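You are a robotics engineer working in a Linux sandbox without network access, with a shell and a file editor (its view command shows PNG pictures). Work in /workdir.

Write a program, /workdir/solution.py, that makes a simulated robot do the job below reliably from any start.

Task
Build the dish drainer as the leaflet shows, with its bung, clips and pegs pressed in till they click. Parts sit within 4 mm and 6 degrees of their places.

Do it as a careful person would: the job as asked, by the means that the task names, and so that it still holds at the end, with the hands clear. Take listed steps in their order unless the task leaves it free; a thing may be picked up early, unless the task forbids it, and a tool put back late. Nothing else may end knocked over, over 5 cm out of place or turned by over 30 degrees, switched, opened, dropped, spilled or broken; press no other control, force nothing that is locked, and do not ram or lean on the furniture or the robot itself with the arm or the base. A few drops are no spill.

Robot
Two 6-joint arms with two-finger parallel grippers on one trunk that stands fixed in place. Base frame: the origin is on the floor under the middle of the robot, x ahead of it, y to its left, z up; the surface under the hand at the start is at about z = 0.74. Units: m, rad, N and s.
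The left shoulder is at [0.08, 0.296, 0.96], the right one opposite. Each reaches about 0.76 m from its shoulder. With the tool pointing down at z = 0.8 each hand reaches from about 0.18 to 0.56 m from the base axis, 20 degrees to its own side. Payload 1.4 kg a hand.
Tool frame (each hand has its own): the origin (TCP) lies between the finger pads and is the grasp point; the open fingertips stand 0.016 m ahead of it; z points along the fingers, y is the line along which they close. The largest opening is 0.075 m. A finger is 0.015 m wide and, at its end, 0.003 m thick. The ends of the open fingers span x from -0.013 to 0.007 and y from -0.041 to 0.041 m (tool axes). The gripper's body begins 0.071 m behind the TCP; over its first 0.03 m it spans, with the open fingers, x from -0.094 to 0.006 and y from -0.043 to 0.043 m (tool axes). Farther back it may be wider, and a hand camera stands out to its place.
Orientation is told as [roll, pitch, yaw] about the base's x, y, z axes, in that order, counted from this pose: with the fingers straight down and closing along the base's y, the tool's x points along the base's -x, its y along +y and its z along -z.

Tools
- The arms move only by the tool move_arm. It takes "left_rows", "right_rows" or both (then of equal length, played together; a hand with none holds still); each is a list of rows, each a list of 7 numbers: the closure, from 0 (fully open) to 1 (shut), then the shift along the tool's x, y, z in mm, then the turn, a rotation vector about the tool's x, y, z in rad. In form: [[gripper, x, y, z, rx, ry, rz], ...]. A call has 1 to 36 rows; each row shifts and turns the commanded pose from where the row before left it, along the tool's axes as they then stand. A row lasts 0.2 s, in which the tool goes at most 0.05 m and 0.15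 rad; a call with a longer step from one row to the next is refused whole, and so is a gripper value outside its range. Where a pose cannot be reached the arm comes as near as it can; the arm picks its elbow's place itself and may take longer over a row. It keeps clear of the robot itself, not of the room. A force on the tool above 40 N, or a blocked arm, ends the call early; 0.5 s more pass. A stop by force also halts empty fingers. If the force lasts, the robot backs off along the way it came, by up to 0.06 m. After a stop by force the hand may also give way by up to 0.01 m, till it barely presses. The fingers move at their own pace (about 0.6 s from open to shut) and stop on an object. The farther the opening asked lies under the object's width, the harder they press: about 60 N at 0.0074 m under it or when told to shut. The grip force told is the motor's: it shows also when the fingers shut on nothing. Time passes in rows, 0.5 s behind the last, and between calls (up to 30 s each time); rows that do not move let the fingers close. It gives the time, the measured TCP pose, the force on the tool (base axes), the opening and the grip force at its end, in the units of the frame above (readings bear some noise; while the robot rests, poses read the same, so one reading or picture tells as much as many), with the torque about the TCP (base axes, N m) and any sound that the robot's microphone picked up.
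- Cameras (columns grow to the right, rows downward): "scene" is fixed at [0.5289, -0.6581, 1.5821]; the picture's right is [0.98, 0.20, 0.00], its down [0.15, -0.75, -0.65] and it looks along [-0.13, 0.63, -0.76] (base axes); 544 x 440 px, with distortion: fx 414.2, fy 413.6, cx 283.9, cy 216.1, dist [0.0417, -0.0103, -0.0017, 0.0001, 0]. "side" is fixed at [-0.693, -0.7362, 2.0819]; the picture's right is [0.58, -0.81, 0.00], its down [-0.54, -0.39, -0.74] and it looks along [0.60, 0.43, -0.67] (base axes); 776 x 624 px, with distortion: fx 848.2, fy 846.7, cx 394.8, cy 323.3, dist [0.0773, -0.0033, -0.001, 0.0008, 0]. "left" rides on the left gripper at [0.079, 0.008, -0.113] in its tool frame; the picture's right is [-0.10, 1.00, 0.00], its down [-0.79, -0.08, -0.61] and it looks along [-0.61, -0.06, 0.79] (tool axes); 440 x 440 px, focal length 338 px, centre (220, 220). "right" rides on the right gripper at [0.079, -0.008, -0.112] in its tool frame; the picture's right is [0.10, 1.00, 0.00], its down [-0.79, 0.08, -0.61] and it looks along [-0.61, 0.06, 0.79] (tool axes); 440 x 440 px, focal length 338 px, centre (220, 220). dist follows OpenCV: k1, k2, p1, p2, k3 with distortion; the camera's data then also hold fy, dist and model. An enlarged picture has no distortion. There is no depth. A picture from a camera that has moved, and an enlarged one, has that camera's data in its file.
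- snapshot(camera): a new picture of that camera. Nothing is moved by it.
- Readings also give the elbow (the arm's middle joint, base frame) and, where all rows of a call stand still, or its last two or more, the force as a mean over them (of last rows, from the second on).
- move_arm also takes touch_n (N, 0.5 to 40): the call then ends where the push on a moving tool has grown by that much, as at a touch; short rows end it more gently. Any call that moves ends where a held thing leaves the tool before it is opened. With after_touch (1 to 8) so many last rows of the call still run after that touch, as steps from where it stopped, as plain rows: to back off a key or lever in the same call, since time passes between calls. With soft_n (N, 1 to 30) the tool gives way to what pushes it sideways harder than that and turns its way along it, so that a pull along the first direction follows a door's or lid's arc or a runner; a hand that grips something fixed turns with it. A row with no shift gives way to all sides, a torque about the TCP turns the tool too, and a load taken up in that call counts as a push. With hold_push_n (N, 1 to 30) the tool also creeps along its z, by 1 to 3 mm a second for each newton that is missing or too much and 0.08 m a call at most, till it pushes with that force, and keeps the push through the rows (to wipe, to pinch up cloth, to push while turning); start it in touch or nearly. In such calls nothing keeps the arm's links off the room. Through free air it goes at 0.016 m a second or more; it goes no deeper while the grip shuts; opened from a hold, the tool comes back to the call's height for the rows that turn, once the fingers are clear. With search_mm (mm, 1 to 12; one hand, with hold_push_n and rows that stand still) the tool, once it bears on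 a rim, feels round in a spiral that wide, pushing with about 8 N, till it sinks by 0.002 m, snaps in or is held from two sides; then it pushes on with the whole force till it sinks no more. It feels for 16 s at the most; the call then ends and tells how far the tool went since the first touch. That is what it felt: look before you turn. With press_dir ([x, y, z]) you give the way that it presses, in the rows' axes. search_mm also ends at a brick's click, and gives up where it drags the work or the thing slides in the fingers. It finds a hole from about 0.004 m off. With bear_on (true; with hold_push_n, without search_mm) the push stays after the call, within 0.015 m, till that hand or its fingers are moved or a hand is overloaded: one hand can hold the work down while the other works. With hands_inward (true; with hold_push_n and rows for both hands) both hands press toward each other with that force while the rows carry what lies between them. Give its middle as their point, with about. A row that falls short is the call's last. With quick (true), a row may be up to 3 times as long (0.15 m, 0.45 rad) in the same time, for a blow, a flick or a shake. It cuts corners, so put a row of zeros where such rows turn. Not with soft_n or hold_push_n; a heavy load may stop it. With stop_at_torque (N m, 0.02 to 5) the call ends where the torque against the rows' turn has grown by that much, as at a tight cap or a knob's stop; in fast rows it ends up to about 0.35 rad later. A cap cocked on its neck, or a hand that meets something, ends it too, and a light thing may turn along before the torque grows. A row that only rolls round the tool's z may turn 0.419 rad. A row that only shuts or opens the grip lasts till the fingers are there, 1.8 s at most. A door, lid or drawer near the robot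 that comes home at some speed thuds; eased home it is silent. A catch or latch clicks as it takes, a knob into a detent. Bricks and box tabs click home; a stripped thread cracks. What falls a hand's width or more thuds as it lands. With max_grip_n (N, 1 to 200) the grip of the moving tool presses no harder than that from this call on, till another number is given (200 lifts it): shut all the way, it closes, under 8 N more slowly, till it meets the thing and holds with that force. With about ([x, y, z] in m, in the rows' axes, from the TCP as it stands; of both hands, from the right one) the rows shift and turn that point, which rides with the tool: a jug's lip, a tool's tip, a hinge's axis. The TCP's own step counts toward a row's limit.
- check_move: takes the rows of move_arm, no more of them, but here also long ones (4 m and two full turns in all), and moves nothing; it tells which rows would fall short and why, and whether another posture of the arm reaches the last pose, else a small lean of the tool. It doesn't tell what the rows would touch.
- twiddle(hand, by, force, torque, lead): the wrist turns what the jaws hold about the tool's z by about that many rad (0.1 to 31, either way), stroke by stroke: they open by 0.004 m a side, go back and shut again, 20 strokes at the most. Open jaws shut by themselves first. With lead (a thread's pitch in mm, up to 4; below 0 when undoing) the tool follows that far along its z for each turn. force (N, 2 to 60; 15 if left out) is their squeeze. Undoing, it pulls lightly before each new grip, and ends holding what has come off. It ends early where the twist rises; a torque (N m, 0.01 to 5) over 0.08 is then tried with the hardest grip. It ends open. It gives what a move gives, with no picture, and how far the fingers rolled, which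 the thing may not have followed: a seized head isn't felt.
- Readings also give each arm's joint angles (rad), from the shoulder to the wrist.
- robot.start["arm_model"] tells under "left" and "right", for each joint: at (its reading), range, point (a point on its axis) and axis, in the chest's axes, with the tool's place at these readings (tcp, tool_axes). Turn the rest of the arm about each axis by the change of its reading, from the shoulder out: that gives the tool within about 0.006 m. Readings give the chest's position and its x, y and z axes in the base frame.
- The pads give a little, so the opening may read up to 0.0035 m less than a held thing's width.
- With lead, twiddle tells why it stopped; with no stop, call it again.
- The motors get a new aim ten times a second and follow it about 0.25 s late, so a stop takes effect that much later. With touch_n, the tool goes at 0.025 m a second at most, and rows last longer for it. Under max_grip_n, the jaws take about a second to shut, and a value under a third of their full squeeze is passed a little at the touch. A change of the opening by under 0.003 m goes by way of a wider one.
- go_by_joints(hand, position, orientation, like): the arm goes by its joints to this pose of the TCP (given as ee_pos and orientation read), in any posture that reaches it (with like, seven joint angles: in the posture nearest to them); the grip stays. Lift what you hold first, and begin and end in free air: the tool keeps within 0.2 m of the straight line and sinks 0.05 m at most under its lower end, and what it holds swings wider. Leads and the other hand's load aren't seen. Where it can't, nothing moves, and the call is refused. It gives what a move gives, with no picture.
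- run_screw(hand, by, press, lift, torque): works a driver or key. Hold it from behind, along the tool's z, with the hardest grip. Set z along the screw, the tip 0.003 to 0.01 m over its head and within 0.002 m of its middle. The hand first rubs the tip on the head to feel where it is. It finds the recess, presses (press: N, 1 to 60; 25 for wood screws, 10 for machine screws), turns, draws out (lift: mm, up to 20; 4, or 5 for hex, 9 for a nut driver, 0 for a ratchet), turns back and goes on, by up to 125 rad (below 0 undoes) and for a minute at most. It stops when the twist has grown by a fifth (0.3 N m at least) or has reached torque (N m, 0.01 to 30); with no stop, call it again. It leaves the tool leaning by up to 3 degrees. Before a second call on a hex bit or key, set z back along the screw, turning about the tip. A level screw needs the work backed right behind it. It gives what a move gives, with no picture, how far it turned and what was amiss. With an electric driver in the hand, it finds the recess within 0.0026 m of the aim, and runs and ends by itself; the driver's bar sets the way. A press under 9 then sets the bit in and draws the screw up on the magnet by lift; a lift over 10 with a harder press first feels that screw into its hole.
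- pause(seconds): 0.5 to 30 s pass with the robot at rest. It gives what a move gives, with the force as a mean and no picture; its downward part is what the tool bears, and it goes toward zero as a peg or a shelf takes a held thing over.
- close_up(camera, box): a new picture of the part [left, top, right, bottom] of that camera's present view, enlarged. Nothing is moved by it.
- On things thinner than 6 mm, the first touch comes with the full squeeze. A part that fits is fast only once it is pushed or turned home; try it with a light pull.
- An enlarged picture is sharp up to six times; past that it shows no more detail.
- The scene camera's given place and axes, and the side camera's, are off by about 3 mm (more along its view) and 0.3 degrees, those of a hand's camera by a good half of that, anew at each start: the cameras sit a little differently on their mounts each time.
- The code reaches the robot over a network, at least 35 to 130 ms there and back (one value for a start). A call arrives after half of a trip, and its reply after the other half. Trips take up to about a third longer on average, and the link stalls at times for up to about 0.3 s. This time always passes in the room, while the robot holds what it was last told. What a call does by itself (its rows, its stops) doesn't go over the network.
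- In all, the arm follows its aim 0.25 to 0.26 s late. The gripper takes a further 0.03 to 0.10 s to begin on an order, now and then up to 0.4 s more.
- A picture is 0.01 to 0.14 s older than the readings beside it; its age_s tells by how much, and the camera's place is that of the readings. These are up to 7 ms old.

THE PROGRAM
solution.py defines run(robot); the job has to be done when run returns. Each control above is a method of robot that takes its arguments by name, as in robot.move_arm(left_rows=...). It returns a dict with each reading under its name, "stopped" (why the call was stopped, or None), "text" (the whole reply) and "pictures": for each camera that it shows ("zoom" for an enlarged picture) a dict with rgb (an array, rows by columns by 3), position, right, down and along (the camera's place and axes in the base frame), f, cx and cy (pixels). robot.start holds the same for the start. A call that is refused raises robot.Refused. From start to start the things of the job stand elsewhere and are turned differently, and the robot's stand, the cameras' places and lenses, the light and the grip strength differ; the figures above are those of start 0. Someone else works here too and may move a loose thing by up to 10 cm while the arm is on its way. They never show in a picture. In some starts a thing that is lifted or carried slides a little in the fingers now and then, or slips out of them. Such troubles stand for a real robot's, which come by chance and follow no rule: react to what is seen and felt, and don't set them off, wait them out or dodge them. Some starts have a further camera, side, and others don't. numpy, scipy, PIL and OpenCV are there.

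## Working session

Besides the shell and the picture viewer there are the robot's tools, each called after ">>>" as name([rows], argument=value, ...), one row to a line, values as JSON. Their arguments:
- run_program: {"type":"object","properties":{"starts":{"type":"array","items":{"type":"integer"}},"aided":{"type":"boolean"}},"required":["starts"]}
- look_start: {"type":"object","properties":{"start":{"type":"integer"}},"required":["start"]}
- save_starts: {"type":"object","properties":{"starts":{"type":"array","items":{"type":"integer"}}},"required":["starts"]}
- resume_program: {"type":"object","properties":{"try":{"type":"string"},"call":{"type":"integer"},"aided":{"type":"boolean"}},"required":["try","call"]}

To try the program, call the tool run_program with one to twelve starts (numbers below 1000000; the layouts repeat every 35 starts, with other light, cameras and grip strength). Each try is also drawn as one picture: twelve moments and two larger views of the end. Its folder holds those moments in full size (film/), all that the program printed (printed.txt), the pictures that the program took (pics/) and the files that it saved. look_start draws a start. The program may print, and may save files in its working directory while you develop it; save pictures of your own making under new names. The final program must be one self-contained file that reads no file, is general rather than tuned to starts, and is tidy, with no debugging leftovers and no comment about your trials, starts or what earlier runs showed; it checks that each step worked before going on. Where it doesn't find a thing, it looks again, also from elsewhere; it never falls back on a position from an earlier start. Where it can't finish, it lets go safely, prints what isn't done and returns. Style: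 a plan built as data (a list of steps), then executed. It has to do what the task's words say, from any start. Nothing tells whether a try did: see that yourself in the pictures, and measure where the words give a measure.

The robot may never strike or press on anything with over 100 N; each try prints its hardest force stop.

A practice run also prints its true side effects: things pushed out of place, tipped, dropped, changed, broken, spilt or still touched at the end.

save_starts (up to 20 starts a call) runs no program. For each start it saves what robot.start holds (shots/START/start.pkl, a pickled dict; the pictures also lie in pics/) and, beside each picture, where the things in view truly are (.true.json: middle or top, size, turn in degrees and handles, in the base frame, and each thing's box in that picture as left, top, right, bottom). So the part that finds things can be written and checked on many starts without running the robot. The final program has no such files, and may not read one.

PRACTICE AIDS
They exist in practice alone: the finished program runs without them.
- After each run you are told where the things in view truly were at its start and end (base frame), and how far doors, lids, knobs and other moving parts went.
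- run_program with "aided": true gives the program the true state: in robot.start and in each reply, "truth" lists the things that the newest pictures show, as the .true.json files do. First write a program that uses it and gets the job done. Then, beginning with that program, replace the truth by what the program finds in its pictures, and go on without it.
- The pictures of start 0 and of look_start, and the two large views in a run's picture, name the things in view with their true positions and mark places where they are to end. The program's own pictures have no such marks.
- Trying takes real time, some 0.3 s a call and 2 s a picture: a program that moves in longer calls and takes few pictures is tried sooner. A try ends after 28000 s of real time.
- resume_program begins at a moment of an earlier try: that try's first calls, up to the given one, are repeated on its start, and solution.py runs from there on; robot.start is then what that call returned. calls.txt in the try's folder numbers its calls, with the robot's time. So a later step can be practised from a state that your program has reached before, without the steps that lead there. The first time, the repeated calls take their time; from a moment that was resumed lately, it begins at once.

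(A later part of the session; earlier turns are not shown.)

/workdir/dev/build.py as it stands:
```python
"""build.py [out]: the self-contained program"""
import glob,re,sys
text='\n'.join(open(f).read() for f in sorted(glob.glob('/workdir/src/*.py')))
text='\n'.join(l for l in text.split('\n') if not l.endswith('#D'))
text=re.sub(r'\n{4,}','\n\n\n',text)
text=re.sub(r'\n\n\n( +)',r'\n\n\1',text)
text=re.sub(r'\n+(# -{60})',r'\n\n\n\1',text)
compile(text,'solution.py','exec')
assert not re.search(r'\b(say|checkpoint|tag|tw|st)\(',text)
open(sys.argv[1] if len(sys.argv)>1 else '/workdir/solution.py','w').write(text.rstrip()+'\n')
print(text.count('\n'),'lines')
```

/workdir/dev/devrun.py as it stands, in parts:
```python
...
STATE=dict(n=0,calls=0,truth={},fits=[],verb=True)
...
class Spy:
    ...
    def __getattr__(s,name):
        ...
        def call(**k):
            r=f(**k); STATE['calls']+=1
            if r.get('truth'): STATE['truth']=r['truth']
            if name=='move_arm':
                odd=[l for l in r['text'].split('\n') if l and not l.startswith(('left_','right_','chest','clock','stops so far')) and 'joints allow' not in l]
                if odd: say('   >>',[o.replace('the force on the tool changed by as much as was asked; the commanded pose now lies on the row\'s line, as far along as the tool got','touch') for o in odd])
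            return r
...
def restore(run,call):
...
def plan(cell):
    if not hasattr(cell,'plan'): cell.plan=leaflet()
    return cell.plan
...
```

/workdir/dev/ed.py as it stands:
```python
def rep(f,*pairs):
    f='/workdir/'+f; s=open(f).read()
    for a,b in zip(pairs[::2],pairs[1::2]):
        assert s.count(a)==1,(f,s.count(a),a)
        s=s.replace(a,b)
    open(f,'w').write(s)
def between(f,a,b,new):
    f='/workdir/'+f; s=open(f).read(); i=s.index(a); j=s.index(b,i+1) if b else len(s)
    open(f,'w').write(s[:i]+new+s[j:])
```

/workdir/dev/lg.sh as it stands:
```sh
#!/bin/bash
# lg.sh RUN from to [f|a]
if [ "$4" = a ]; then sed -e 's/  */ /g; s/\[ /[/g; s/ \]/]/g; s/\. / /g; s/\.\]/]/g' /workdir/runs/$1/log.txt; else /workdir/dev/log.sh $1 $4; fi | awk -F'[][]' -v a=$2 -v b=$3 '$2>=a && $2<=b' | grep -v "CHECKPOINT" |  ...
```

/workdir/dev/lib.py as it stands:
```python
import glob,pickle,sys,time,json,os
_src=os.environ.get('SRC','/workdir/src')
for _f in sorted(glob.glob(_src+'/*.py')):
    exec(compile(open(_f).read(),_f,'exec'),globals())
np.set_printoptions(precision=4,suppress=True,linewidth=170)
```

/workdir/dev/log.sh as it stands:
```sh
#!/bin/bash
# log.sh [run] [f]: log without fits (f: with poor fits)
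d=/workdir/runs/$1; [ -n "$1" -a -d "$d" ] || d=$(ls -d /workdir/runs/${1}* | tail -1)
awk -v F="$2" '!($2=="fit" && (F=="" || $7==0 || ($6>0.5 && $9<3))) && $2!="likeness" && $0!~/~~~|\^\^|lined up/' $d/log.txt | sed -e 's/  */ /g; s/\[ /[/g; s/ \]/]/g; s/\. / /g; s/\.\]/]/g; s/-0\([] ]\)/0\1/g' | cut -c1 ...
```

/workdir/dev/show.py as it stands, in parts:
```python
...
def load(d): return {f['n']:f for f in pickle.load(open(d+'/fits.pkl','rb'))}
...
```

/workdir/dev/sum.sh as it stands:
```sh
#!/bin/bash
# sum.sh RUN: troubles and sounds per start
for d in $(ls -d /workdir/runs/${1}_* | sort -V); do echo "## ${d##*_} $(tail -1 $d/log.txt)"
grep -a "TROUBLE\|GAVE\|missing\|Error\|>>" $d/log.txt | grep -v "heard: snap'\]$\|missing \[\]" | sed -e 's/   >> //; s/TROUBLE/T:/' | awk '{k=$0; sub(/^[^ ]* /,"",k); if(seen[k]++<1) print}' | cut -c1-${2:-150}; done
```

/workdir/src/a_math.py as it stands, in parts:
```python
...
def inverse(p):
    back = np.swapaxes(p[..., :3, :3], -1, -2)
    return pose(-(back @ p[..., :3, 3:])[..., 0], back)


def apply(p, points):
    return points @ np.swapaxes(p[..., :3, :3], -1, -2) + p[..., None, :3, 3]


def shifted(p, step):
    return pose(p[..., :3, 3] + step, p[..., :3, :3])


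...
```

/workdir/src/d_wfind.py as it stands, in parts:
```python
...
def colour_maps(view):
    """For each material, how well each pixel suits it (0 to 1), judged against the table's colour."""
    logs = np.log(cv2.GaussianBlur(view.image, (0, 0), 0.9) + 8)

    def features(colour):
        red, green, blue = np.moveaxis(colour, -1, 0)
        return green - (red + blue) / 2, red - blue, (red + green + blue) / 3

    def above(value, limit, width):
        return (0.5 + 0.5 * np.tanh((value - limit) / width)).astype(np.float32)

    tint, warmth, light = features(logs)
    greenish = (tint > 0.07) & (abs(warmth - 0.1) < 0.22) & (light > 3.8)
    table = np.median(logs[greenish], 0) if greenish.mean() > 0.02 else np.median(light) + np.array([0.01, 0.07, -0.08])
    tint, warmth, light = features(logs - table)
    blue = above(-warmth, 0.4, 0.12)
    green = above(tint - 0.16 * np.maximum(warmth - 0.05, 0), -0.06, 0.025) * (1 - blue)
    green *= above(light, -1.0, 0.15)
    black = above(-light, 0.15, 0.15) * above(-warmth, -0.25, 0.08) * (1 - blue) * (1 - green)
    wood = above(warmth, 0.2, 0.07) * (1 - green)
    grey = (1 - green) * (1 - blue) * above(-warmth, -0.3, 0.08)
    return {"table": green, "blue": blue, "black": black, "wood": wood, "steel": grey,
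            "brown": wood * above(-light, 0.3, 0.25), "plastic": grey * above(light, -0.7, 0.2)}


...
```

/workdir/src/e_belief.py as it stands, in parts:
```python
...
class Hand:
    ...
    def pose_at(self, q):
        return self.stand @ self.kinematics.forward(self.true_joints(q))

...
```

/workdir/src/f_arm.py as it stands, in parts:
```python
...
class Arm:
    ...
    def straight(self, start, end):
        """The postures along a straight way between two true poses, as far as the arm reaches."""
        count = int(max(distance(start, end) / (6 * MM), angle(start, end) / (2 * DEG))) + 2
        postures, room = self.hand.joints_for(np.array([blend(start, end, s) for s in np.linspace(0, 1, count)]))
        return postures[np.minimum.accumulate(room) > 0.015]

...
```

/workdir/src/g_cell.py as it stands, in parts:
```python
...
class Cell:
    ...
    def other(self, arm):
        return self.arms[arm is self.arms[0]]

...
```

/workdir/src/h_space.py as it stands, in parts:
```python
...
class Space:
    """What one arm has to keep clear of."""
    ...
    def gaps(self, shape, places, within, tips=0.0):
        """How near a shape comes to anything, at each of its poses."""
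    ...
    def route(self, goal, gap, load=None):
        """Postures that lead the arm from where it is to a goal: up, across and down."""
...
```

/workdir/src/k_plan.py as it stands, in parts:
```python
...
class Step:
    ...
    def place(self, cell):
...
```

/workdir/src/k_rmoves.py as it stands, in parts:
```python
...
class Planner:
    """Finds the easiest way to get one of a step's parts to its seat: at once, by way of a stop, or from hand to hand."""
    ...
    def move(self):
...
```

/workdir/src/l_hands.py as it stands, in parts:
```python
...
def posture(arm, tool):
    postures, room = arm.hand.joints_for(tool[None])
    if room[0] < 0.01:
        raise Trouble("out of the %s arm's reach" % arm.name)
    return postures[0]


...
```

```bash
cd /workdir/dev; python - <<'E'
from ed import *
rep('src/d_wfind.py','''    tint, warmth, light = features(logs - table)
''','''    bleached = 0.55 * np.maximum(light - 5, 0)  # the warmth that bright light takes from wood
    tint, warmth, light = features(logs - table)
''','wood = above(warmth, 0.2, 0.07)','wood = above(warmth + bleached, 0.2, 0.07)')
rep('dev/devrun.py',"            r=f(**k); STATE['calls']+=1\n","            r=f(**k); STATE['calls']+=1\n            if STATE['calls']>STATE.get('cap',1500): raise RuntimeError('cap')\n")
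E
python t_hold.py 14 4 10 22 | cut -c1-200
cat > t_x.py <<'E'
from devrun import *
STATE['log']=sys.stdout
cell=restore('034_start3',195); PL=plan(cell); i=[s.thing is None for s in PL].index(True); step=PL[i]
m=Planner(cell,step,PL[i+1:]).move(); arm=m.take.arm; th=m.thing
o=cell.other(arm); o.goal=o.hand.q=np.array([.5,-0.55, 1.95, 1.35, np.pi / 2, 0])
tool=m.take.tool(th.place); q=posture(arm,tool); arm.goal=q; arm.hand.q=q
ps=arm.straight(tool,shifted(tool,Z*(th.kind.sunk+.02)))
arm.goal=ps[-1]; arm.held=th; load=(th.shape,inverse(tool)@th.place)
goal=posture(arm,shifted(m.put.tool(step.place(cell)),Z*(step.depth+.02)))
for sl in (0,.035):
  Space.SLIDE=sl
  sp=Space(cell,arm); t0=time.time(); way=sp.route(goal,.0077,load); W=[arm.goal]+way; print(time.time()-t0)
  for q in np.vstack([np.linspace(a,b,2+int(abs(b-a).max()/.12))[:-1] for a,b in zip(W,W[1:])]+[W[-1:]]):
    body=arm.body(q[None],.0077); pieces=[(load[0],body[2][1]@load[1]),(load[0],shifted(body[2][1]@load[1],-Z*.035))]
    P=arm.hand.pose_at(q); low=1e3*(apply(P@load[1],th.shape.corners)[:,2].min()-sp.floor)
    if low>100: print(P[:3,3].round(3),'low %.0f'%low,[int(sp.gaps(s,p,.03)[0]*1e3) for s,p in pieces])
E
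python t_x.py
```

```text
14 scene vis 589: 0.44(93,174) 0.38(104,158) 0.38(18,6) -> 8mm 0.58 | side vis 766:  -> NO
4 scene vis 757: 0.43(11,0) 0.40(101,176) 0.37(690,0) -> 3mm 0.75 | side vis 2053: 0.58(5,0) 0.44(96,176) 0.42(25,24) -> 3mm 0.71
10 scene vis 1634: 0.63(5,0) 0.58(101,176) 0.56(705,160) -> 2mm 0.57 | side vis 1775: 0.81(5,0) 0.75(97,176) 0.58(85,160) -> 4mm 0.71
22 scene vis 2321: 0.76(11,4) 0.69(93,180) 0.56(23,4) -> 2mm 0.69 | side vis 135: 0.59(619,4) 0.59(631,172) 0.43(601,164) -> NO
0.014560937881469727
[0.431 0.153 0.931] low 109 [30, 26]
[0.431 0.153 0.931] low 109 [30, 26]
[0.453 0.132 0.927] low 103 [30, 14]
[ 0.56  -0.014  0.928] low 102 [30, 30]
[ 0.573 -0.041  0.932] low 108 [30, 30]
[ 0.584 -0.07   0.936] low 115 [30, 30]
[ 0.584 -0.07   0.936] low 115 [30, 30]
0.015506744384765625
[0.431 0.153 0.932] low 110 [30, 27]
[0.431 0.153 0.949] low 127 [30, 30]
[0.431 0.153 0.966] low 144 [30, 30]
[0.431 0.153 0.966] low 144 [30, 30]
[0.453 0.132 0.962] low 138 [30, 30]
[0.475 0.111 0.96 ] low 133 [30, 30]
[0.495 0.088 0.959] low 131 [30, 30]
[0.513 0.064 0.958] low 130 [30, 30]
[0.531 0.039 0.959] low 130 [30, 30]
[0.546 0.013 0.961] low 133 [30, 30]
[ 0.56  -0.014  0.963] low 137 [30, 30]
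[ 0.573 -0.041  0.967] low 143 [30, 30]
[ 0.584 -0.07   0.971] low 150 [30, 30]
[ 0.584 -0.07   0.971] low 150 [30, 30]
[ 0.584 -0.07   0.954] low 133 [30, 30]
[ 0.584 -0.07   0.937] low 115 [30, 30]
```

```bash
cd /workdir; for d in runs/0[0-3][0-9]_start*; do case $d in runs/034*) ;; *) rm -rf $d/v $d/pics;; esac; done; df -h . | tail -1; cp dev/full.py solution.py; cat solution.py; python dev/build.py /tmp/final.py && python -m pyflakes /tmp/final.py
```

```text
/dev/vda        252G   31G   51G  38% /
import sys; sys.path.insert(0,'/workdir/dev')
from devrun import *
@wrap
def run(cell): job(cell)
2584 lines
python3.13: No module named pyflakes
```

>>> run_program(starts=[14,22,3,24,25,26,27,28,29,30,31,32])

```text
start 14: the program ran to its end; ended at 1430 s after 1016 calls; force stops 0; side effects: none; picture: runs/035_start14/film.png
truly, at the start (base frame, m): rack side middle [0.481, -0.258, 0.808], turned -92.0 degrees; rack side middle [0.478, -0.323, 0.808], turned -92.0 degrees; rack rod middle [0.4, 0.32, 0.761], turned -83.0 degrees; rack rod middle [0.44, 0.325, 0.761], turned -83.0 degrees; rack rod middle [0.48, 0.33, 0.761], turned -83.0 degrees; rack rod middle [0.518, 0.334, 0.761], turned -83.0 degrees; rack rod middle [0.559, 0.339, 0.761], turned -83.0 degrees; rack rod middle [0.599, 0.344, 0.761], turned -83.0 degrees; rack rod middle [0.727, 0.356, 0.75], turned 165.0 degrees; cutlery pot middle [0.491, -0.489, 0.782], turned -32.0 degrees; pot divider middle [0.316, -0.377, 0.798], turned -92.0 degrees; drain bung middle [0.361, -0.181, 0.752], turned 127.0 degrees; long clip middle [0.307, 0.198, 0.749], turned 179.0 degrees; handle clip middle [0.305, 0.069, 0.765], turned -34.0 degrees; long clip middle [0.28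, -0.161, 0.749], turned -28.0 degrees; handle clip middle [0.369, -0.109, 0.765], turned -180.0 degrees
truly, at the end (base frame, m): rack side middle [0.51, -0.119, 0.805], turned -90.0 degrees; rack side middle [0.51, 0.091, 0.805], turned -90.0 degrees; rack rod middle [0.51, -0.013, 0.787], turned -90.0 degrees; rack rod middle [0.485, -0.013, 0.787], turned -90.0 degrees; rack rod middle [0.458, -0.014, 0.787], turned -90.0 degrees; rack rod middle [0.433, -0.013, 0.787], turned -90.0 degrees; rack rod middle [0.56, 0.339, 0.761], turned -83.0 degrees; rack rod middle [0.6, 0.344, 0.761], turned -83.0 degrees; rack rod middle [0.727, 0.357, 0.75], turned 165.0 degrees; cutlery pot middle [0.491, -0.489, 0.782], turned -32.0 degrees; pot divider middle [0.316, -0.377, 0.798], turned -92.0 degrees; drain bung middle [0.464, -0.014, 0.758], turned 164.0 degrees; long clip middle [0.472, -0.119, 0.795], turned 90.0 degrees; handle clip middle [0.279, 0.014, 0.765], turned 179.0 degrees; long clip middle [0.28, -0.161, 0.749], turned -28.0 degrees; handle clip middle [0.369, -0.109, 0.765], turned -180.0 degrees

start 22: the program ran to its end; ended at 1528 s after 1208 calls; force stops 0; side effects: none; picture: runs/035_start22/film.png
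truly, at the start (base frame, m): rack side middle [0.548, -0.193, 0.808], turned -86.0 degrees; rack side middle [0.552, -0.258, 0.808], turned -86.0 degrees; rack rod middle [0.348, 0.358, 0.761], turned -91.0 degrees; rack rod middle [0.388, 0.357, 0.761], turned -91.0 degrees; rack rod middle [0.428, 0.357, 0.761], turned -91.0 degrees; rack rod middle [0.466, 0.356, 0.761], turned -91.0 degrees; rack rod middle [0.508, 0.356, 0.761], turned -91.0 degrees; rack rod middle [0.548, 0.355, 0.761], turned -91.0 degrees; rack rod middle [0.758, 0.322, 0.746], turned 64.0 degrees; cutlery pot middle [0.35, -0.213, 0.79], turned 24.0 degrees; pot divider middle [0.397, -0.329, 0.798], turned -86.0 degrees; drain bung middle [0.378, -0.11, 0.752], turned -168.0 degrees; long clip middle [0.337, 0.118, 0.749], turned -8.0 degrees; handle clip middle [0.421, 0.152, 0.765], turned -1.0 degrees; long clip middle [0.368, -0.01, 0.749], turned 0.0 degrees; handle clip middle [0.422, -0.009, 0.765], turned 21.0 degrees
truly, at the end (base frame, m): rack side middle [0.559, -0.071, 0.805], turned -90.0 degrees; rack side middle [0.559, 0.14, 0.805], turned -90.0 degrees; rack rod middle [0.56, 0.034, 0.787], turned 90.0 degrees; rack rod middle [0.533, 0.034, 0.787], turned 90.0 degrees; rack rod middle [0.508, 0.034, 0.787], turned 90.0 degrees; rack rod middle [0.482, 0.035, 0.787], turned 90.0 degrees; rack rod middle [0.637, 0.034, 0.857], turned 90.0 degrees; rack rod middle [0.613, 0.035, 0.857], turned 90.0 degrees; rack rod middle [0.588, 0.035, 0.857], turned 90.0 degrees; cutlery pot middle [0.35, -0.212, 0.79], turned 24.0 degrees; pot divider middle [0.396, -0.328, 0.798], turned -86.0 degrees; drain bung middle [0.514, 0.035, 0.758], turned -147.0 degrees; long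 clip middle [0.521, 0.14, 0.795], turned 90.0 degrees; handle clip middle [0.613, 0.14, 0.881], turned 90.0 degrees; long clip middle [0.521, -0.071, 0.795], turned -90.0 degrees; handle clip middle [0.613, -0.071, 0.881], turned -91.0 degrees

start 3: the program ran to its end; ended at 1420 s after 924 calls; force stops 0; side effects: none; picture: runs/035_start3/film.png
truly, at the start (base frame, m): rack side middle [0.54, -0.215, 0.808], turned -90.0 degrees; rack side middle [0.54, -0.28, 0.808], turned -90.0 degrees; rack rod middle [0.48, 0.402, 0.761], turned -94.0 degrees; rack rod middle [0.52, 0.4, 0.761], turned -94.0 degrees; rack rod middle [0.56, 0.397, 0.761], turned -94.0 degrees; rack rod middle [0.599, 0.394, 0.761], turned -94.0 degrees; rack rod middle [0.375, 0.373, 0.746], turned 87.0 degrees; rack rod middle [0.68, 0.388, 0.761], turned -94.0 degrees; rack rod middle [0.72, 0.385, 0.761], turned -94.0 degrees; cutlery pot middle [0.362, -0.468, 0.782], turned 21.0 degrees; pot divider middle [0.38, -0.34, 0.798], turned -90.0 degrees; drain bung middle [0.691, -0.279, 0.752], turned -23.0 degrees; long clip middle [0.341, 0.121, 0.749], turned 11.0 degrees; handle clip middle [0.399, 0.096, 0.765], turned 2.0 degrees; long clip middle [0.412, -0.094, 0.749], turned 179.0 degrees; handle clip middle [0.383, 0.002, 0.765], turned 124.0 degrees
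truly, at the end (base frame, m): rack side middle [0.56, 0.14, 0.805], turned -90.0 degrees; rack side middle [0.56, -0.07, 0.805], turned -90.0 degrees; rack rod middle [0.561, 0.034, 0.787], turned 90.0 degrees; rack rod middle [0.509, 0.035, 0.787], turned 90.0 degrees; rack rod middle [0.483, 0.034, 0.787], turned 90.0 degrees; rack rod middle [0.637, 0.035, 0.857], turned 90.0 degrees; rack rod middle [0.534, 0.034, 0.787], turned -90.0 degrees; rack rod middle [0.613, 0.035, 0.857], turned -90.0 degrees; rack rod middle [0.589, 0.035, 0.857], turned -90.0 degrees; cutlery pot middle [0.559, 0.181, 0.787], turned -90.0 degrees; pot divider middle [0.559, 0.181, 0.799], turned 90.0 degrees; drain bung middle [0.515, 0.035, 0.758], turned 9.0 degrees; long clip middle [0.522, 0.14, 0.795], turned 90.0 degrees; handle clip middle [0.614, 0.14, 0.881], turned 90.0 degrees; long clip middle [0.522, -0.07, 0.795], turned 90.0 degrees; handle clip middle [0.614, -0.07, 0.881], turned 90.0 degrees

start 24: the program ran to its end; ended at 1178 s after 721 calls; force stops 0; side effects: none; picture: runs/035_start24/film.png
truly, at the start (base frame, m): rack side middle [0.579, -0.41, 0.808], turned -115.0 degrees; rack side middle [0.551, -0.469, 0.808], turned -115.0 degrees; rack rod middle [0.308, 0.29, 0.761], turned -93.0 degrees; rack rod middle [0.348, 0.288, 0.761], turned -93.0 degrees; rack rod middle [0.388, 0.286, 0.761], turned -93.0 degrees; rack rod middle [0.669, 0.348, 0.746], turned 106.0 degrees; rack rod middle [0.468, 0.282, 0.761], turned -93.0 degrees; rack rod middle [0.508, 0.281, 0.761], turned -93.0 degrees; rack rod middle [0.548, 0.279, 0.761], turned -93.0 degrees; cutlery pot middle [0.413, -0.319, 0.79], turned 39.0 degrees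; pot divider middle [0.381, -0.456, 0.798], turned -115.0 degrees; drain bung middle [0.276, -0.087, 0.752], turned -21.0 degrees; long clip middle [0.289, 0.032, 0.749], turned 20.0 degrees; handle clip middle [0.359, 0.033, 0.765], turned 18.0 degrees; long clip middle [0.343, -0.207, 0.749], turned -126.0 degrees; handle clip middle [0.335, -0.103, 0.765], turned -144.0 degrees
truly, at the end (base frame, m): rack side middle [0.509, -0.171, 0.805], turned -90.0 degrees; rack side middle [0.509, 0.04, 0.805], turned -90.0 degrees; rack rod middle [0.458, -0.065, 0.787], turned 90.0 degrees; rack rod middle [0.51, -0.065, 0.787], turned 90.0 degrees; rack rod middle [0.484, -0.065, 0.787], turned 90.0 degrees; rack rod middle [0.539, -0.065, 0.857], turned -90.0 degrees; rack rod middle [0.432, -0.065, 0.787], turned 90.0 degrees; rack rod middle [0.587, -0.065, 0.857], turned 90.0 degrees; rack rod middle [0.563, -0.065, 0.857], turned 90.0 degrees; cutlery pot middle [0.509, 0.079, 0.787], turned 89.0 degrees; pot divider middle [0.509, 0.079, 0.799], turned -91.0 degrees; drain bung middle [0.465, -0.065, 0.758], turned 166.0 degrees; long clip middle [0.471, -0.171, 0.795], turned -90.0 degrees; handle clip middle [0.563, 0.04, 0.881], turned 90.0 degrees; long clip middle [0.471, 0.04, 0.795], turned -90.0 degrees; handle clip middle [0.563, -0.171, 0.881], turned -90.0 degrees

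start 25: the program ran to its end; ended at 1131 s after 809 calls; force stops 0; side effects: none; picture: runs/035_start25/film.png
truly, at the start (base frame, m): rack side middle [0.408, -0.218, 0.808], turned -101.0 degrees; rack side middle [0.396, -0.282, 0.808], turned -101.0 degrees; rack rod middle [0.295, 0.414, 0.761], turned -91.0 degrees; rack rod middle [0.335, 0.413, 0.761], turned -91.0 degrees; rack rod middle [0.375, 0.412, 0.761], turned -91.0 degrees; rack rod middle [0.413, 0.411, 0.761], turned -91.0 degrees; rack rod middle [0.455, 0.41, 0.761], turned -91.0 degrees; rack rod middle [0.495, 0.409, 0.761], turned -91.0 degrees; rack rod middle [0.628, 0.432, 0.75], turned 45.0 degrees; cutlery pot middle [0.222, -0.036, 0.782], turned 85.0 degrees; pot divider middle [0.227, -0.31, 0.798], turned -101.0 degrees; drain bung middle [0.233, -0.114, 0.752], turned -157.0 degrees; long clip middle [0.219, 0.193, 0.749], turned -3.0 degrees; handle clip middle [0.273, 0.203, 0.765], turned -11.0 degrees; long clip middle [0.176, 0.16, 0.749], turned -10.0 degrees; handle clip middle [0.236, 0.062, 0.765], turned 35.0 degrees
truly, at the end (base frame, m): rack side middle [0.41, 0.191, 0.805], turned -90.0 degrees; rack side middle [0.41, -0.02, 0.805], turned -90.0 degrees; rack rod middle [0.384, 0.086, 0.787], turned 90.0 degrees; rack rod middle [0.411, 0.085, 0.787], turned 90.0 degrees; rack rod middle [0.358, 0.085, 0.787], turned 90.0 degrees; rack rod middle [0.332, 0.085, 0.787], turned 90.0 degrees; rack rod middle [0.488, 0.086, 0.857], turned 90.0 degrees; rack rod middle [0.463, 0.086, 0.857], turned 90.0 degrees; rack rod middle [0.439, 0.085, 0.857], turned -90.0 degrees; cutlery pot middle [0.222, -0.036, 0.782], turned 85.0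 degrees; pot divider middle [0.217, -0.292, 0.798], turned -107.0 degrees; drain bung middle [0.365, 0.085, 0.758], turned 0.0 degrees; long clip middle [0.372, -0.02, 0.795], turned 90.0 degrees; handle clip middle [0.464, -0.02, 0.881], turned -90.0 degrees; long clip middle [0.372, 0.191, 0.795], turned 90.0 degrees; handle clip middle [0.218, 0.052, 0.747], turned -148.0 degrees

start 26: the program ran to its end; ended at 1519 s after 1008 calls; force stops 0; side effects: none; picture: runs/035_start26/film.png
truly, at the start (base frame, m): rack side middle [0.461, -0.172, 0.808], turned -96.0 degrees; rack side middle [0.455, -0.237, 0.808], turned -96.0 degrees; rack rod middle [0.275, 0.415, 0.761], turned -90.0 degrees; rack rod middle [0.211, 0.393, 0.746], turned 93.0 degrees; rack rod middle [0.355, 0.415, 0.761], turned -90.0 degrees; rack rod middle [0.394, 0.415, 0.761], turned -90.0 degrees; rack rod middle [0.435, 0.415, 0.761], turned -90.0 degrees; rack rod middle [0.475, 0.415, 0.761], turned -90.0 degrees; rack rod middle [0.622, 0.504, 0.746], turned 66.0 degrees; cutlery pot middle [0.236, -0.18, 0.786], turned -6.0 degrees; pot divider middle [0.289, -0.279, 0.798], turned -96.0 degrees; drain bung middle [0.314, -0.043, 0.752], turned 16.0 degrees; long clip middle [0.257, 0.185, 0.749], turned 0.0 degrees; handle clip middle [0.296, 0.049, 0.765], turned 142.0 degrees; long clip middle [0.221, 0.18, 0.749], turned -2.0 degrees; handle clip middle [0.313, 0.227, 0.765], turned 149.0 degrees
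truly, at the end (base frame, m): rack side middle [0.459, 0.19, 0.805], turned -90.0 degrees; rack side middle [0.46, -0.021, 0.805], turned -90.0 degrees; rack rod middle [0.435, 0.085, 0.787], turned 90.0 degrees; rack rod middle [0.513, 0.085, 0.857], turned -90.0 degrees; rack rod middle [0.46, 0.085, 0.787], turned 90.0 degrees; rack rod middle [0.537, 0.085, 0.857], turned 90.0 degrees; rack rod middle [0.408, 0.084, 0.787], turned 90.0 degrees; rack rod middle [0.383, 0.084, 0.787], turned 90.0 degrees; rack rod middle [0.49, 0.085, 0.857], turned -90.0 degrees; cutlery pot middle [0.459, 0.23, 0.787], turned 90.0 degrees; pot divider middle [0.459, 0.231, 0.799], turned -90.0 degrees; drain bung middle [0.415, 0.085, 0.758], turned 38.0 degrees; long clip middle [0.421, 0.19, 0.795], turned 90.0 degrees; handle clip middle [0.514, -0.021, 0.881], turned 90.0 degrees; long clip middle [0.422, -0.021, 0.795], turned -90.0 degrees; handle clip middle [0.513, 0.19, 0.881], turned 90.0 degrees

start 27: the program ran to its end; ended at 1182 s after 753 calls; force stops 0; side effects: none; picture: runs/035_start27/film.png
truly, at the start (base frame, m): rack side middle [0.549, -0.211, 0.808], turned -96.0 degrees; rack side middle [0.541, -0.276, 0.808], turned -96.0 degrees; rack rod middle [0.364, 0.357, 0.761], turned -79.0 degrees; rack rod middle [0.403, 0.364, 0.761], turned -79.0 degrees; rack rod middle [0.442, 0.372, 0.761], turned -79.0 degrees; rack rod middle [0.48, 0.38, 0.761], turned -79.0 degrees; rack rod middle [0.775, 0.345, 0.746], turned 83.0 degrees; rack rod middle [0.56, 0.395, 0.761], turned -79.0 degrees; rack rod middle [0.599, 0.403, 0.761], turned -79.0 degrees; cutlery pot middle [0.334, -0.152, 0.787], turned 166.0 degrees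; pot divider middle [0.376, -0.317, 0.798], turned -96.0 degrees; drain bung middle [0.418, -0.131, 0.752], turned -70.0 degrees; long clip middle [0.399, 0.174, 0.749], turned 27.0 degrees; handle clip middle [0.367, -0.036, 0.765], turned 137.0 degrees; long clip middle [0.33, 0.165, 0.749], turned -178.0 degrees; handle clip middle [0.364, 0.086, 0.765], turned 89.0 degrees
truly, at the end (base frame, m): rack side middle [0.56, -0.07, 0.805], turned -90.0 degrees; rack side middle [0.559, 0.14, 0.805], turned -90.0 degrees; rack rod middle [0.561, 0.034, 0.787], turned -90.0 degrees; rack rod middle [0.534, 0.034, 0.787], turned -90.0 degrees; rack rod middle [0.509, 0.034, 0.787], turned -90.0 degrees; rack rod middle [0.482, 0.034, 0.787], turned -90.0 degrees; rack rod middle [0.589, 0.034, 0.857], turned -90.0 degrees; rack rod middle [0.638, 0.034, 0.857], turned -90.0 degrees; rack rod middle [0.613, 0.034, 0.857], turned -90.0 degrees; cutlery pot middle [0.56, 0.18, 0.787], turned -90.0 degrees; pot divider middle [0.56, 0.18, 0.799], turned -90.0 degrees; drain bung middle [0.515, 0.035, 0.758], turned -124.0 degrees; long clip middle [0.521, 0.14, 0.795], turned 90.0 degrees; handle clip middle [0.613, 0.14, 0.881], turned -90.0 degrees; long clip middle [0.522, -0.07, 0.795], turned 90.0 degrees; handle clip middle [0.614, -0.07, 0.881], turned 90.0 degrees

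start 28: the program ran to its end; ended at 1318 s after 890 calls; force stops 0; side effects: none; picture: runs/035_start28/film.png
truly, at the start (base frame, m): rack side middle [0.548, -0.225, 0.808], turned -87.0 degrees; rack side middle [0.552, -0.29, 0.808], turned -87.0 degrees; rack rod middle [0.369, 0.38, 0.761], turned -89.0 degrees; rack rod middle [0.77, 0.412, 0.746], turned -102.0 degrees; rack rod middle [0.449, 0.38, 0.761], turned -89.0 degrees; rack rod middle [0.488, 0.381, 0.761], turned -89.0 degrees; rack rod middle [0.529, 0.381, 0.761], turned -89.0 degrees; rack rod middle [0.569, 0.382, 0.761], turned -89.0 degrees; rack rod middle [0.609, 0.382, 0.761], turned -89.0 degrees; cutlery pot middle [0.388, -0.228, 0.79], turned 85.0 degrees; pot divider middle [0.395, -0.358, 0.798], turned -87.0 degrees; drain bung middle [0.491, -0.437, 0.752], turned 63.0 degrees; long clip middle [0.36, 0.189, 0.749], turned -153.0 degrees; handle clip middle [0.354, 0.036, 0.765], turned 166.0 degrees; long clip middle [0.374, -0.096, 0.749], turned -174.0 degrees; handle clip middle [0.55, -0.169, 0.765], turned 90.0 degrees
truly, at the end (base frame, m): rack side middle [0.557, -0.068, 0.805], turned -91.0 degrees; rack side middle [0.561, 0.142, 0.805], turned -91.0 degrees; rack rod middle [0.56, 0.037, 0.787], turned 89.0 degrees; rack rod middle [0.589, 0.037, 0.857], turned -91.0 degrees; rack rod middle [0.534, 0.038, 0.787], turned 89.0 degrees; rack rod middle [0.509, 0.039, 0.787], turned 89.0 degrees; rack rod middle [0.482, 0.039, 0.787], turned 89.0 degrees; rack rod middle [0.637, 0.036, 0.857], turned 89.0 degrees; rack rod middle [0.613, 0.036, 0.857], turned -91.0 degrees; cutlery pot middle [0.562, 0.182, 0.787], turned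 89.0 degrees; pot divider middle [0.563, 0.183, 0.799], turned 89.0 degrees; drain bung middle [0.515, 0.038, 0.758], turned 120.0 degrees; long clip middle [0.523, 0.143, 0.795], turned -91.0 degrees; handle clip middle [0.611, -0.069, 0.881], turned 89.0 degrees; long clip middle [0.519, -0.067, 0.795], turned 88.0 degrees; handle clip middle [0.615, 0.141, 0.881], turned -91.0 degrees

start 29: the program ran to its end; ended at 1536 s after 1014 calls; force stops 0; side effects: none; picture: runs/035_start29/film.png
truly, at the start (base frame, m): rack side middle [0.573, -0.154, 0.808], turned -90.0 degrees; rack side middle [0.573, -0.219, 0.808], turned -90.0 degrees; rack rod middle [0.256, 0.336, 0.746], turned -90.0 degrees; rack rod middle [0.364, 0.519, 0.761], turned -101.0 degrees; rack rod middle [0.403, 0.512, 0.761], turned -101.0 degrees; rack rod middle [0.441, 0.504, 0.761], turned -101.0 degrees; rack rod middle [0.481, 0.496, 0.761], turned -101.0 degrees; rack rod middle [0.521, 0.489, 0.761], turned -101.0 degrees; rack rod middle [0.664, 0.48, 0.746], turned 106.0 degrees; cutlery pot middle [0.433, -0.19, 0.79], turned -170.0 degrees; pot divider middle [0.412, -0.278, 0.798], turned -90.0 degrees; drain bung middle [0.364, 0.167, 0.752], turned 129.0 degrees; long clip middle [0.307, 0.235, 0.749], turned 0.0 degrees; handle clip middle [0.334, 0.087, 0.765], turned -43.0 degrees; long clip middle [0.31, -0.024, 0.749], turned -87.0 degrees; handle clip middle [0.36, 0.283, 0.765], turned -133.0 degrees
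truly, at the end (base frame, m): rack side middle [0.51, 0.03, 0.805], turned -90.0 degrees; rack side middle [0.51, 0.24, 0.805], turned -90.0 degrees; rack rod middle [0.588, 0.135, 0.857], turned 90.0 degrees; rack rod middle [0.51, 0.135, 0.787], turned 90.0 degrees; rack rod middle [0.484, 0.135, 0.787], turned 90.0 degrees; rack rod middle [0.459, 0.134, 0.787], turned 90.0 degrees; rack rod middle [0.432, 0.134, 0.787], turned 90.0 degrees; rack rod middle [0.563, 0.135, 0.857], turned 90.0 degrees; rack rod middle [0.539, 0.135, 0.857], turned 90.0 degrees; cutlery pot middle [0.51, 0.28, 0.787], turned -90.0 degrees; pot divider middle [0.51, 0.28, 0.799], turned -90.0 degrees; drain bung middle [0.465, 0.135, 0.758], turned -20.0 degrees; long clip middle [0.472, 0.03, 0.795], turned 90.0 degrees; handle clip middle [0.564, 0.24, 0.881], turned -90.0 degrees; long clip middle [0.472, 0.24, 0.795], turned -90.0 degrees; handle clip middle [0.564, 0.03, 0.881], turned -90.0 degrees

start 30: the program ran to its end; ended at 1565 s after 1132 calls; force stops 0; side effects: none; picture: runs/035_start30/film.png
truly, at the start (base frame, m): rack side middle [0.44, -0.115, 0.808], turned -90.0 degrees; rack side middle [0.44, -0.18, 0.808], turned -90.0 degrees; rack rod middle [0.255, 0.514, 0.761], turned -94.0 degrees; rack rod middle [0.295, 0.511, 0.761], turned -94.0 degrees; rack rod middle [0.335, 0.508, 0.761], turned -94.0 degrees; rack rod middle [0.374, 0.505, 0.761], turned -94.0 degrees; rack rod middle [0.415, 0.502, 0.761], turned -94.0 degrees; rack rod middle [0.455, 0.498, 0.761], turned -94.0 degrees; rack rod middle [0.495, 0.495, 0.761], turned -94.0 degrees; cutlery pot middle [0.319, -0.362, 0.782], turned -21.0 degrees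; pot divider middle [0.28, -0.24, 0.798], turned -90.0 degrees; drain bung middle [0.288, 0.097, 0.752], turned -7.0 degrees; long clip middle [0.312, 0.325, 0.749], turned 160.0 degrees; handle clip middle [0.291, 0.18, 0.765], turned -174.0 degrees; long clip middle [0.264, -0.011, 0.749], turned -9.0 degrees; handle clip middle [0.315, -0.026, 0.765], turned 2.0 degrees
truly, at the end (base frame, m): rack side middle [0.46, 0.24, 0.805], turned -90.0 degrees; rack side middle [0.46, 0.029, 0.805], turned -90.0 degrees; rack rod middle [0.461, 0.134, 0.787], turned 90.0 degrees; rack rod middle [0.538, 0.135, 0.857], turned 90.0 degrees; rack rod middle [0.435, 0.134, 0.787], turned 90.0 degrees; rack rod middle [0.408, 0.134, 0.787], turned 90.0 degrees; rack rod middle [0.383, 0.135, 0.787], turned 90.0 degrees; rack rod middle [0.514, 0.135, 0.857], turned 90.0 degrees; rack rod middle [0.49, 0.135, 0.857], turned 90.0 degrees; cutlery pot middle [0.46, 0.28, 0.787], turned 90.0 degrees; pot divider middle [0.459, 0.281, 0.799], turned -90.0 degrees; drain bung middle [0.415, 0.135, 0.758], turned 173.0 degrees; long clip middle [0.422, 0.029, 0.795], turned 90.0 degrees; handle clip middle [0.514, 0.029, 0.881], turned -90.0 degrees; long clip middle [0.422, 0.24, 0.795], turned 90.0 degrees; handle clip middle [0.514, 0.24, 0.881], turned 90.0 degrees

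start 31: the program ran to its end; ended at 1309 s after 870 calls; force stops 0; side effects: none; picture: runs/035_start31/film.png
truly, at the start (base frame, m): rack side middle [0.551, -0.14, 0.808], turned -89.0 degrees; rack side middle [0.552, -0.205, 0.808], turned -89.0 degrees; rack rod middle [0.265, 0.447, 0.746], turned -85.0 degrees; rack rod middle [0.365, 0.465, 0.761], turned -90.0 degrees; rack rod middle [0.405, 0.465, 0.761], turned -90.0 degrees; rack rod middle [0.444, 0.465, 0.761], turned -90.0 degrees; rack rod middle [0.683, 0.498, 0.746], turned -91.0 degrees; rack rod middle [0.525, 0.465, 0.761], turned -90.0 degrees; rack rod middle [0.565, 0.465, 0.761], turned -90.0 degrees; cutlery pot middle [0.352, -0.145, 0.79], turned -169.0 degrees; pot divider middle [0.394, -0.269, 0.798], turned -89.0 degrees; drain bung middle [0.282, 0.045, 0.752], turned -95.0 degrees; long clip middle [0.312, 0.185, 0.749], turned 10.0 degrees; handle clip middle [0.355, 0.297, 0.765], turned -6.0 degrees; long clip middle [0.322, -0.035, 0.749], turned 135.0 degrees; handle clip middle [0.373, 0.124, 0.765], turned 5.0 degrees
truly, at the end (base frame, m): rack side middle [0.509, 0.03, 0.805], turned -90.0 degrees; rack side middle [0.509, 0.24, 0.805], turned -90.0 degrees; rack rod middle [0.51, 0.134, 0.787], turned 90.0 degrees; rack rod middle [0.485, 0.134, 0.787], turned 90.0 degrees; rack rod middle [0.458, 0.134, 0.787], turned 90.0 degrees; rack rod middle [0.433, 0.134, 0.787], turned 90.0 degrees; rack rod middle [0.539, 0.136, 0.857], turned -90.0 degrees; rack rod middle [0.588, 0.136, 0.857], turned 90.0 degrees; rack rod middle [0.563, 0.136, 0.857], turned -90.0 degrees; cutlery pot middle [0.509, 0.279, 0.787], turned -90.0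 degrees; pot divider middle [0.51, 0.279, 0.799], turned -89.0 degrees; drain bung middle [0.465, 0.135, 0.758], turned -73.0 degrees; long clip middle [0.471, 0.03, 0.795], turned 90.0 degrees; handle clip middle [0.563, 0.03, 0.881], turned 90.0 degrees; long clip middle [0.471, 0.24, 0.795], turned -90.0 degrees; handle clip middle [0.563, 0.24, 0.881], turned 90.0 degrees

start 32: the program ran to its end; ended at 1149 s after 755 calls; force stops 0; side effects: none; picture: runs/035_start32/film.png
truly, at the start (base frame, m): rack side middle [0.424, -0.188, 0.808], turned -87.0 degrees; rack side middle [0.427, -0.253, 0.808], turned -87.0 degrees; rack rod middle [0.269, 0.391, 0.761], turned -99.0 degrees; rack rod middle [0.308, 0.385, 0.761], turned -99.0 degrees; rack rod middle [0.348, 0.379, 0.761], turned -99.0 degrees; rack rod middle [0.386, 0.373, 0.761], turned -99.0 degrees; rack rod middle [0.427, 0.366, 0.761], turned -99.0 degrees; rack rod middle [0.466, 0.36, 0.761], turned -99.0 degrees; rack rod middle [0.506, 0.354, 0.761], turned -99.0 degrees; cutlery pot middle [0.42, -0.439, 0.782], turned 95.0 degrees; pot divider middle [0.269, -0.32, 0.798], turned -87.0 degrees; drain bung middle [0.222, 0.139, 0.752], turned -15.0 degrees; long clip middle [0.29, 0.188, 0.749], turned 31.0 degrees; handle clip middle [0.273, -0.087, 0.765], turned -51.0 degrees; long clip middle [0.257, 0.018, 0.749], turned 163.0 degrees; handle clip middle [0.31, 0.079, 0.765], turned -10.0 degrees
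truly, at the end (base frame, m): rack side middle [0.46, -0.07, 0.805], turned -90.0 degrees; rack side middle [0.459, 0.139, 0.805], turned -90.0 degrees; rack rod middle [0.538, 0.034, 0.857], turned 90.0 degrees; rack rod middle [0.461, 0.034, 0.787], turned 90.0 degrees; rack rod middle [0.434, 0.034, 0.787], turned 90.0 degrees; rack rod middle [0.409, 0.033, 0.787], turned 90.0 degrees; rack rod middle [0.382, 0.034, 0.787], turned 90.0 degrees; rack rod middle [0.513, 0.034, 0.857], turned 90.0 degrees; rack rod middle [0.489, 0.033, 0.857], turned 90.0 degrees; cutlery pot middle [0.459, 0.18, 0.787], turned 90.0 degrees; pot divider middle [0.459, 0.18, 0.799], turned -90.0 degrees; drain bung middle [0.415, 0.035, 0.758], turned -90.0 degrees; long clip middle [0.421, 0.139, 0.795], turned 90.0 degrees; handle clip middle [0.513, 0.139, 0.881], turned 90.0 degrees; long clip middle [0.422, -0.07, 0.795], turned 90.0 degrees; handle clip middle [0.514, -0.07, 0.881], turned -90.0 degrees
```

```bash
cd /workdir; dev/sum.sh 035 140; for d in runs/035_*; do echo $d $(grep -a "UNDONE" $d/log.txt | cut -c1-150); done
```

```text
## start3 [924] real time 2101 cpu 185
[532] T: the rod does not go in
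[708] ['heard: snap', 'stopped in row 3 (right hand): the arm was blocked; the commanded pose is now the measured one']
## start14 [1016] real time 2256 cpu 195
[84] missing ['handle_clip1', 'long_clip1']
[334] T: no long clip is within reach
[359] missing ['handle_clip1']
[363] T: the long clip is not where it was
[387] T: no way to seat the long clip as it is held
[516] T: the long clip does not go in
[586] ['stopped in row 3 (left hand): the arm was blocked; the commanded pose is now the measured one']
[738] ['stopped in row 3 (right hand): the arm was blocked; the commanded pose is now the measured one']
[1004] GAVE UP the long clip does not go in
## start22 [1208] real time 2384 cpu 239
[650] ['stopped in row 1 (right hand): the held thing left the tool; the commanded pose is now the measured one']
[654] T: the peg is not in the hand
[716] missing ['peg3']
[824] T: no peg is within reach
[951] T: the peg is not where it was
[1207] GAVE UP no peg is within reach
## start24 [721] real time 1762 cpu 134
## start25 [809] real time 1742 cpu 211
[101] missing ['handle_clip1']
[561] T: no handle clip is within reach
[808] GAVE UP no handle clip is within reach
## start26 [1008] real time 2369 cpu 194
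[293] T: the rod does not go in
[451] ['stopped in row 16 (left hand): the held thing left the tool; the commanded pose is now the measured one']
## start27 [753] real time 1790 cpu 138
[430] ['heard: thud', 'stopped in row 29 (left hand): the held thing left the tool; the commanded pose is now the measured one']
[431] T: the left arm was stopped on its way
## start28 [890] real time 1973 cpu 179
[353] T: out of reach
## start29 [1014] real time 2312 cpu 193
[800] T: the pot does not go in
[949] T: the divider is not in its seat
## start30 [1132] real time 2380 cpu 189
[254] T: the rod does not go in
## start31 [870] real time 1952 cpu 155
[304] ['stopped in row 11 (left hand): the held thing left the tool; the commanded pose is now the measured one']
[305] T: the left arm was stopped on its way
## start32 [755] real time 1791 cpu 136
runs/035_start14 [1016] UNDONE ['long clip', 'rod', 'rod', 'rod', 'handle clip', 'handle clip', 'peg', 'peg', 'peg', 'peg', 'pot', 'divider'] []
runs/035_start22 [1208] UNDONE ['peg', 'pot', 'divider'] []
runs/035_start24 [721] UNDONE [] []
runs/035_start25 [809] UNDONE ['handle clip', 'peg', 'peg', 'peg', 'peg', 'pot', 'divider'] []
runs/035_start26 [1008] UNDONE [] []
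runs/035_start27 [753] UNDONE [] []
runs/035_start28 [890] UNDONE [] []
runs/035_start29 [1014] UNDONE [] []
runs/035_start3 [924] UNDONE [] []
runs/035_start30 [1132] UNDONE [] []
runs/035_start31 [870] UNDONE [] []
runs/035_start32 [755] UNDONE [] []
```

```bash
cd /workdir; for p in "22 640 660" "26 438 458" "27 420 436" "31 294 310"; do set -- $p; echo "## $1"; dev/lg.sh 035_start$1 $2 $3 a | grep -av "fit .* tray\|likeness" | cut -c1-130 | head -24; done
```

```text
## 22
[640] fit 768 right peg3 0.80 500 sur 1.5 e0.71 [-1.6 -0.3 1.2] [-0 0.1 0]
[640] at grip [1.4 1.8 -1.7] [0.1 0.2 0.1] short 0.0
[642] fit 769 right peg3 0.81 500 sur 0.9 e0.68 [0.5 -0.1 0.7] [0 -0.2 0]
[642] at grip [-0.9 -1.7 -0.7] [0.4 -0.4 -0.3] short 0.0
[643] closed gap 10.8 55.0 [-0.8 -1.4 0.7] [0 -0.2 -0.2]
[645] fit 770 right peg3 0.76 500 sur 0.8 e0.70 [-0.7 -0.3 0.6] [-0.2 0.3 0]
[645] in hand [1 0 -0.1] [-0.1 -0 0.1] gap 10.8
[647] fit 772 right peg3 0.06 471 sur 0.5 e0.05 [-0.4 0 -0.2] [0 0.2 -0]
[647] fit 773 right peg3 0.07 500 sur 0.4 e0.08 [-8.2 -0.6 -1.3] [-0.4 5.1 0]
[648] fit 775 scene peg3 0.29 272 sur 0.8 e0.08 [-1 0 0.4] [-0 0.3 0]
[648] fit 776 scene peg3 0.29 204 sur 2.7 e0.15 [12.1 -0.1 -3] [-0 -10.6 0]
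[649] fit 778 side peg3 0.09 34 sur 0.7 e0.30 [-0.7 -0 0.3] [0 -0.1 -0]
[649] fit 779 side peg3 0.22 46 sur 1.5 e0.30 [9.5 0 -0] [-0 -3.2 0]
[650] >> ['stopped in row 1 (right hand): the held thing left the tool; the commanded pose is now the measured one']
[652] fit 781 right peg3 0.05 465 sur 0.4 e0.05 [-0.4 0 -0.2] [0 0.2 -0]
[652] fit 782 right peg3 0.06 490 sur 1.0 e0.08 [-5.1 0 -2.7] [0 2.2 0]
[653] fit 784 scene peg3 0.28 271 sur 1.1 e0.06 [-1 -0 -0.7] [0 0.4 -0]
[653] fit 785 scene peg3 0.31 276 sur 1.3 e0.13 [-1.2 -0 -5.2] [-0 0.6 -0]
[654] fit 787 side peg3 0.05 34 sur 0.1 e0.30 [-0.1 -0 0] [0 -0 -0]
[654] fit 788 side peg3 0.09 27 sur 2.5 e0.30 [-17 0.5 6.9] [0.6 7.2 -0.2]
[654] TROUBLE the peg is not in the hand
[658] fit 791 scene holder0 0.62 500 sur 3.1 e0.22 [-0.1 0.4 0.2] [0.1 0 -0]
[659] fit 792 side holder0 0.63 500 sur 1.7 e0.25 [-0.1 0.5 -0.5] [0.1 -0.1 -0.1]
[660] fit 793 scene cradle0 0.50 500 sur 0.7 e0.12 [-0.1 -0.1 -0] [-0 0 -0]
## 26
[438] fit 561 left side1 0.76 113 sur 0.4 e0.49 [0 -0.1 -0.1] [-0 0 0]
[438] fit 562 left side0 0.00 0 sur 0.0 e0.00 [0 0 0] [0 0 0]
[438] fit 563 left rod3 0.69 385 sur 0.3 e0.30 [-0 0 0.1] [0.1 0 0]
[439] fit 565 scene side1 0.80 500 sur 0.2 e0.71 [-0 0 -0] [0 -0 0]
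[439] fit 566 scene side0 0.77 500 sur 0.2 e0.46 [-0 0 -0] [0 -0 0]
[439] fit 567 scene rod3 0.79 149 sur 1.3 e0.52 [-0 -0.6 0.1] [0.1 -0 -0.1]
[439] line up [-0.1 1.2 22] [-2.3 -0.1 0.2]
[441] rest [-0.6 1.8 9.3] [-2.4 0.3 -0.2]
[442] drawn [-1.6 -4.3 9.1] [-2.8 0.2 -0.5]
[443] righted [-1 -4.6 4.5] [-0.8 0.4 -0.4]
[444] down [-0.2 -0.8 0.4] [-0 0.3 -0.1]
[446] fit 569 left side1 0.00 0 sur 0.0 e0.00 [0 0 0] [0 0 0]
[446] fit 570 left side0 0.00 0 sur 0.0 e0.00 [0 0 0] [0 0 0]
[446] fit 571 left rod3 0.70 356 sur 0.3 e0.30 [-0 -0 0.2] [0.3 0 0]
[447] fit 573 scene side1 0.82 492 sur 0.2 e0.67 [-0 0 -0] [0 -0 -0]
[447] fit 574 scene side0 0.77 500 sur 0.2 e0.46 [-0 0 -0] [-0 0 0]
[447] fit 575 scene rod3 0.61 128 sur 1.7 e0.30 [-0.1 -0.1 1.5] [0.9 -0 -0.1]
[447] home? True 1.9 5.2 [-0.5 -1.7 2.8] [1.2 0.1 -0.2]
[449] fit 576 left rod3 0.69 500 sur 0.3 e0.30 [-0 -0.1 -0.2] [-0.1 -0 0]
[449] in hand [-1.1 -0 5.1] [0 -4.9 -0.2] gap 8.6
[449] TROUBLE the rod does not go in
[451] >> ['stopped in row 16 (left hand): the held thing left the tool; the commanded pose is now the measured one']
[454] fit 577 left cradle0 0.64 429 sur 0.7 e0.46 [-0 0.1 -0.5] [0 0 -0.1]
[454] fit 578 left rod3 0.00 309 sur 0.0 e0.30 [-0 0 -0] [-0 -0 0]
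## 27
[421] fit 456 left rod6 0.75 500 sur 0.8 e0.51 [-1 -1.4 0.7] [-0.4 0.1 0.2]
[424] fit 457 left rod6 0.74 500 sur 0.4 e0.43 [0.3 0.1 -0.6] [0.1 -0.1 -0.2]
[424] at grip [0.1 -0.6 0.5] [0 -0.4 -0.2] short 11.8
[427] closed gap 7.9 50.8 [1 -0.6 2.3] [-0.4 -0.3 0.4]
[429] fit 458 left rod6 0.44 360 sur 0.3 e0.30 [0.1 -0 -0.1] [-0.1 -0 -0]
[429] in hand [-1 -0 -2.5] [0 0.3 -0] gap 7.9
[430] >> ['heard: thud', 'stopped in row 29 (left hand): the held thing left the tool; the commanded pose is now the measured one'
[431] TROUBLE the left arm was stopped on its way
[435] fit 461 scene holder0 0.63 500 sur 2.7 e0.30 [-0.1 0.2 0.1] [0.1 -0.1 0.1]
[436] fit 462 side holder0 0.53 500 sur 1.4 e0.21 [-0.3 0.1 -0.1] [-0 -0.1 0]
## 31
[297] fit 307 left rod1 0.65 500 sur 0.3 e0.51 [-0.3 0.3 0.1] [-0 0 0.2]
[300] fit 308 left rod1 0.69 500 sur 0.8 e0.30 [0.3 -0.2 0.2] [-0.1 -0 -0.2]
[300] at grip [-0.4 -0.5 0.1] [0.1 0 0.2] short 0.0
[301] closed gap 9.0 50.8 [-0.8 -0.6 -1] [0.2 -0.1 0.2]
[303] fit 309 left rod1 0.65 334 sur 0.2 e0.30 [-0 0 0.2] [0.1 -0 0]
[303] in hand [0.8 0 1.2] [-0 0 0] gap 9.0
[304] >> ['stopped in row 11 (left hand): the held thing left the tool; the commanded pose is now the measured one']
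[305] TROUBLE the left arm was stopped on its way
[309] fit 312 scene holder0 0.57 500 sur 2.8 e0.34 [-0 0.2 0.1] [0 -0.1 0.2]
[310] fit 313 side holder0 0.50 500 sur 1.7 e0.10 [0.6 1 -0.9] [-0 -0.1 0]
[310] fit 314 side holder0 0.57 500 sur 2.2 e0.33 [-4 0.9 -0.8] [0.1 0.1 0.7]
```

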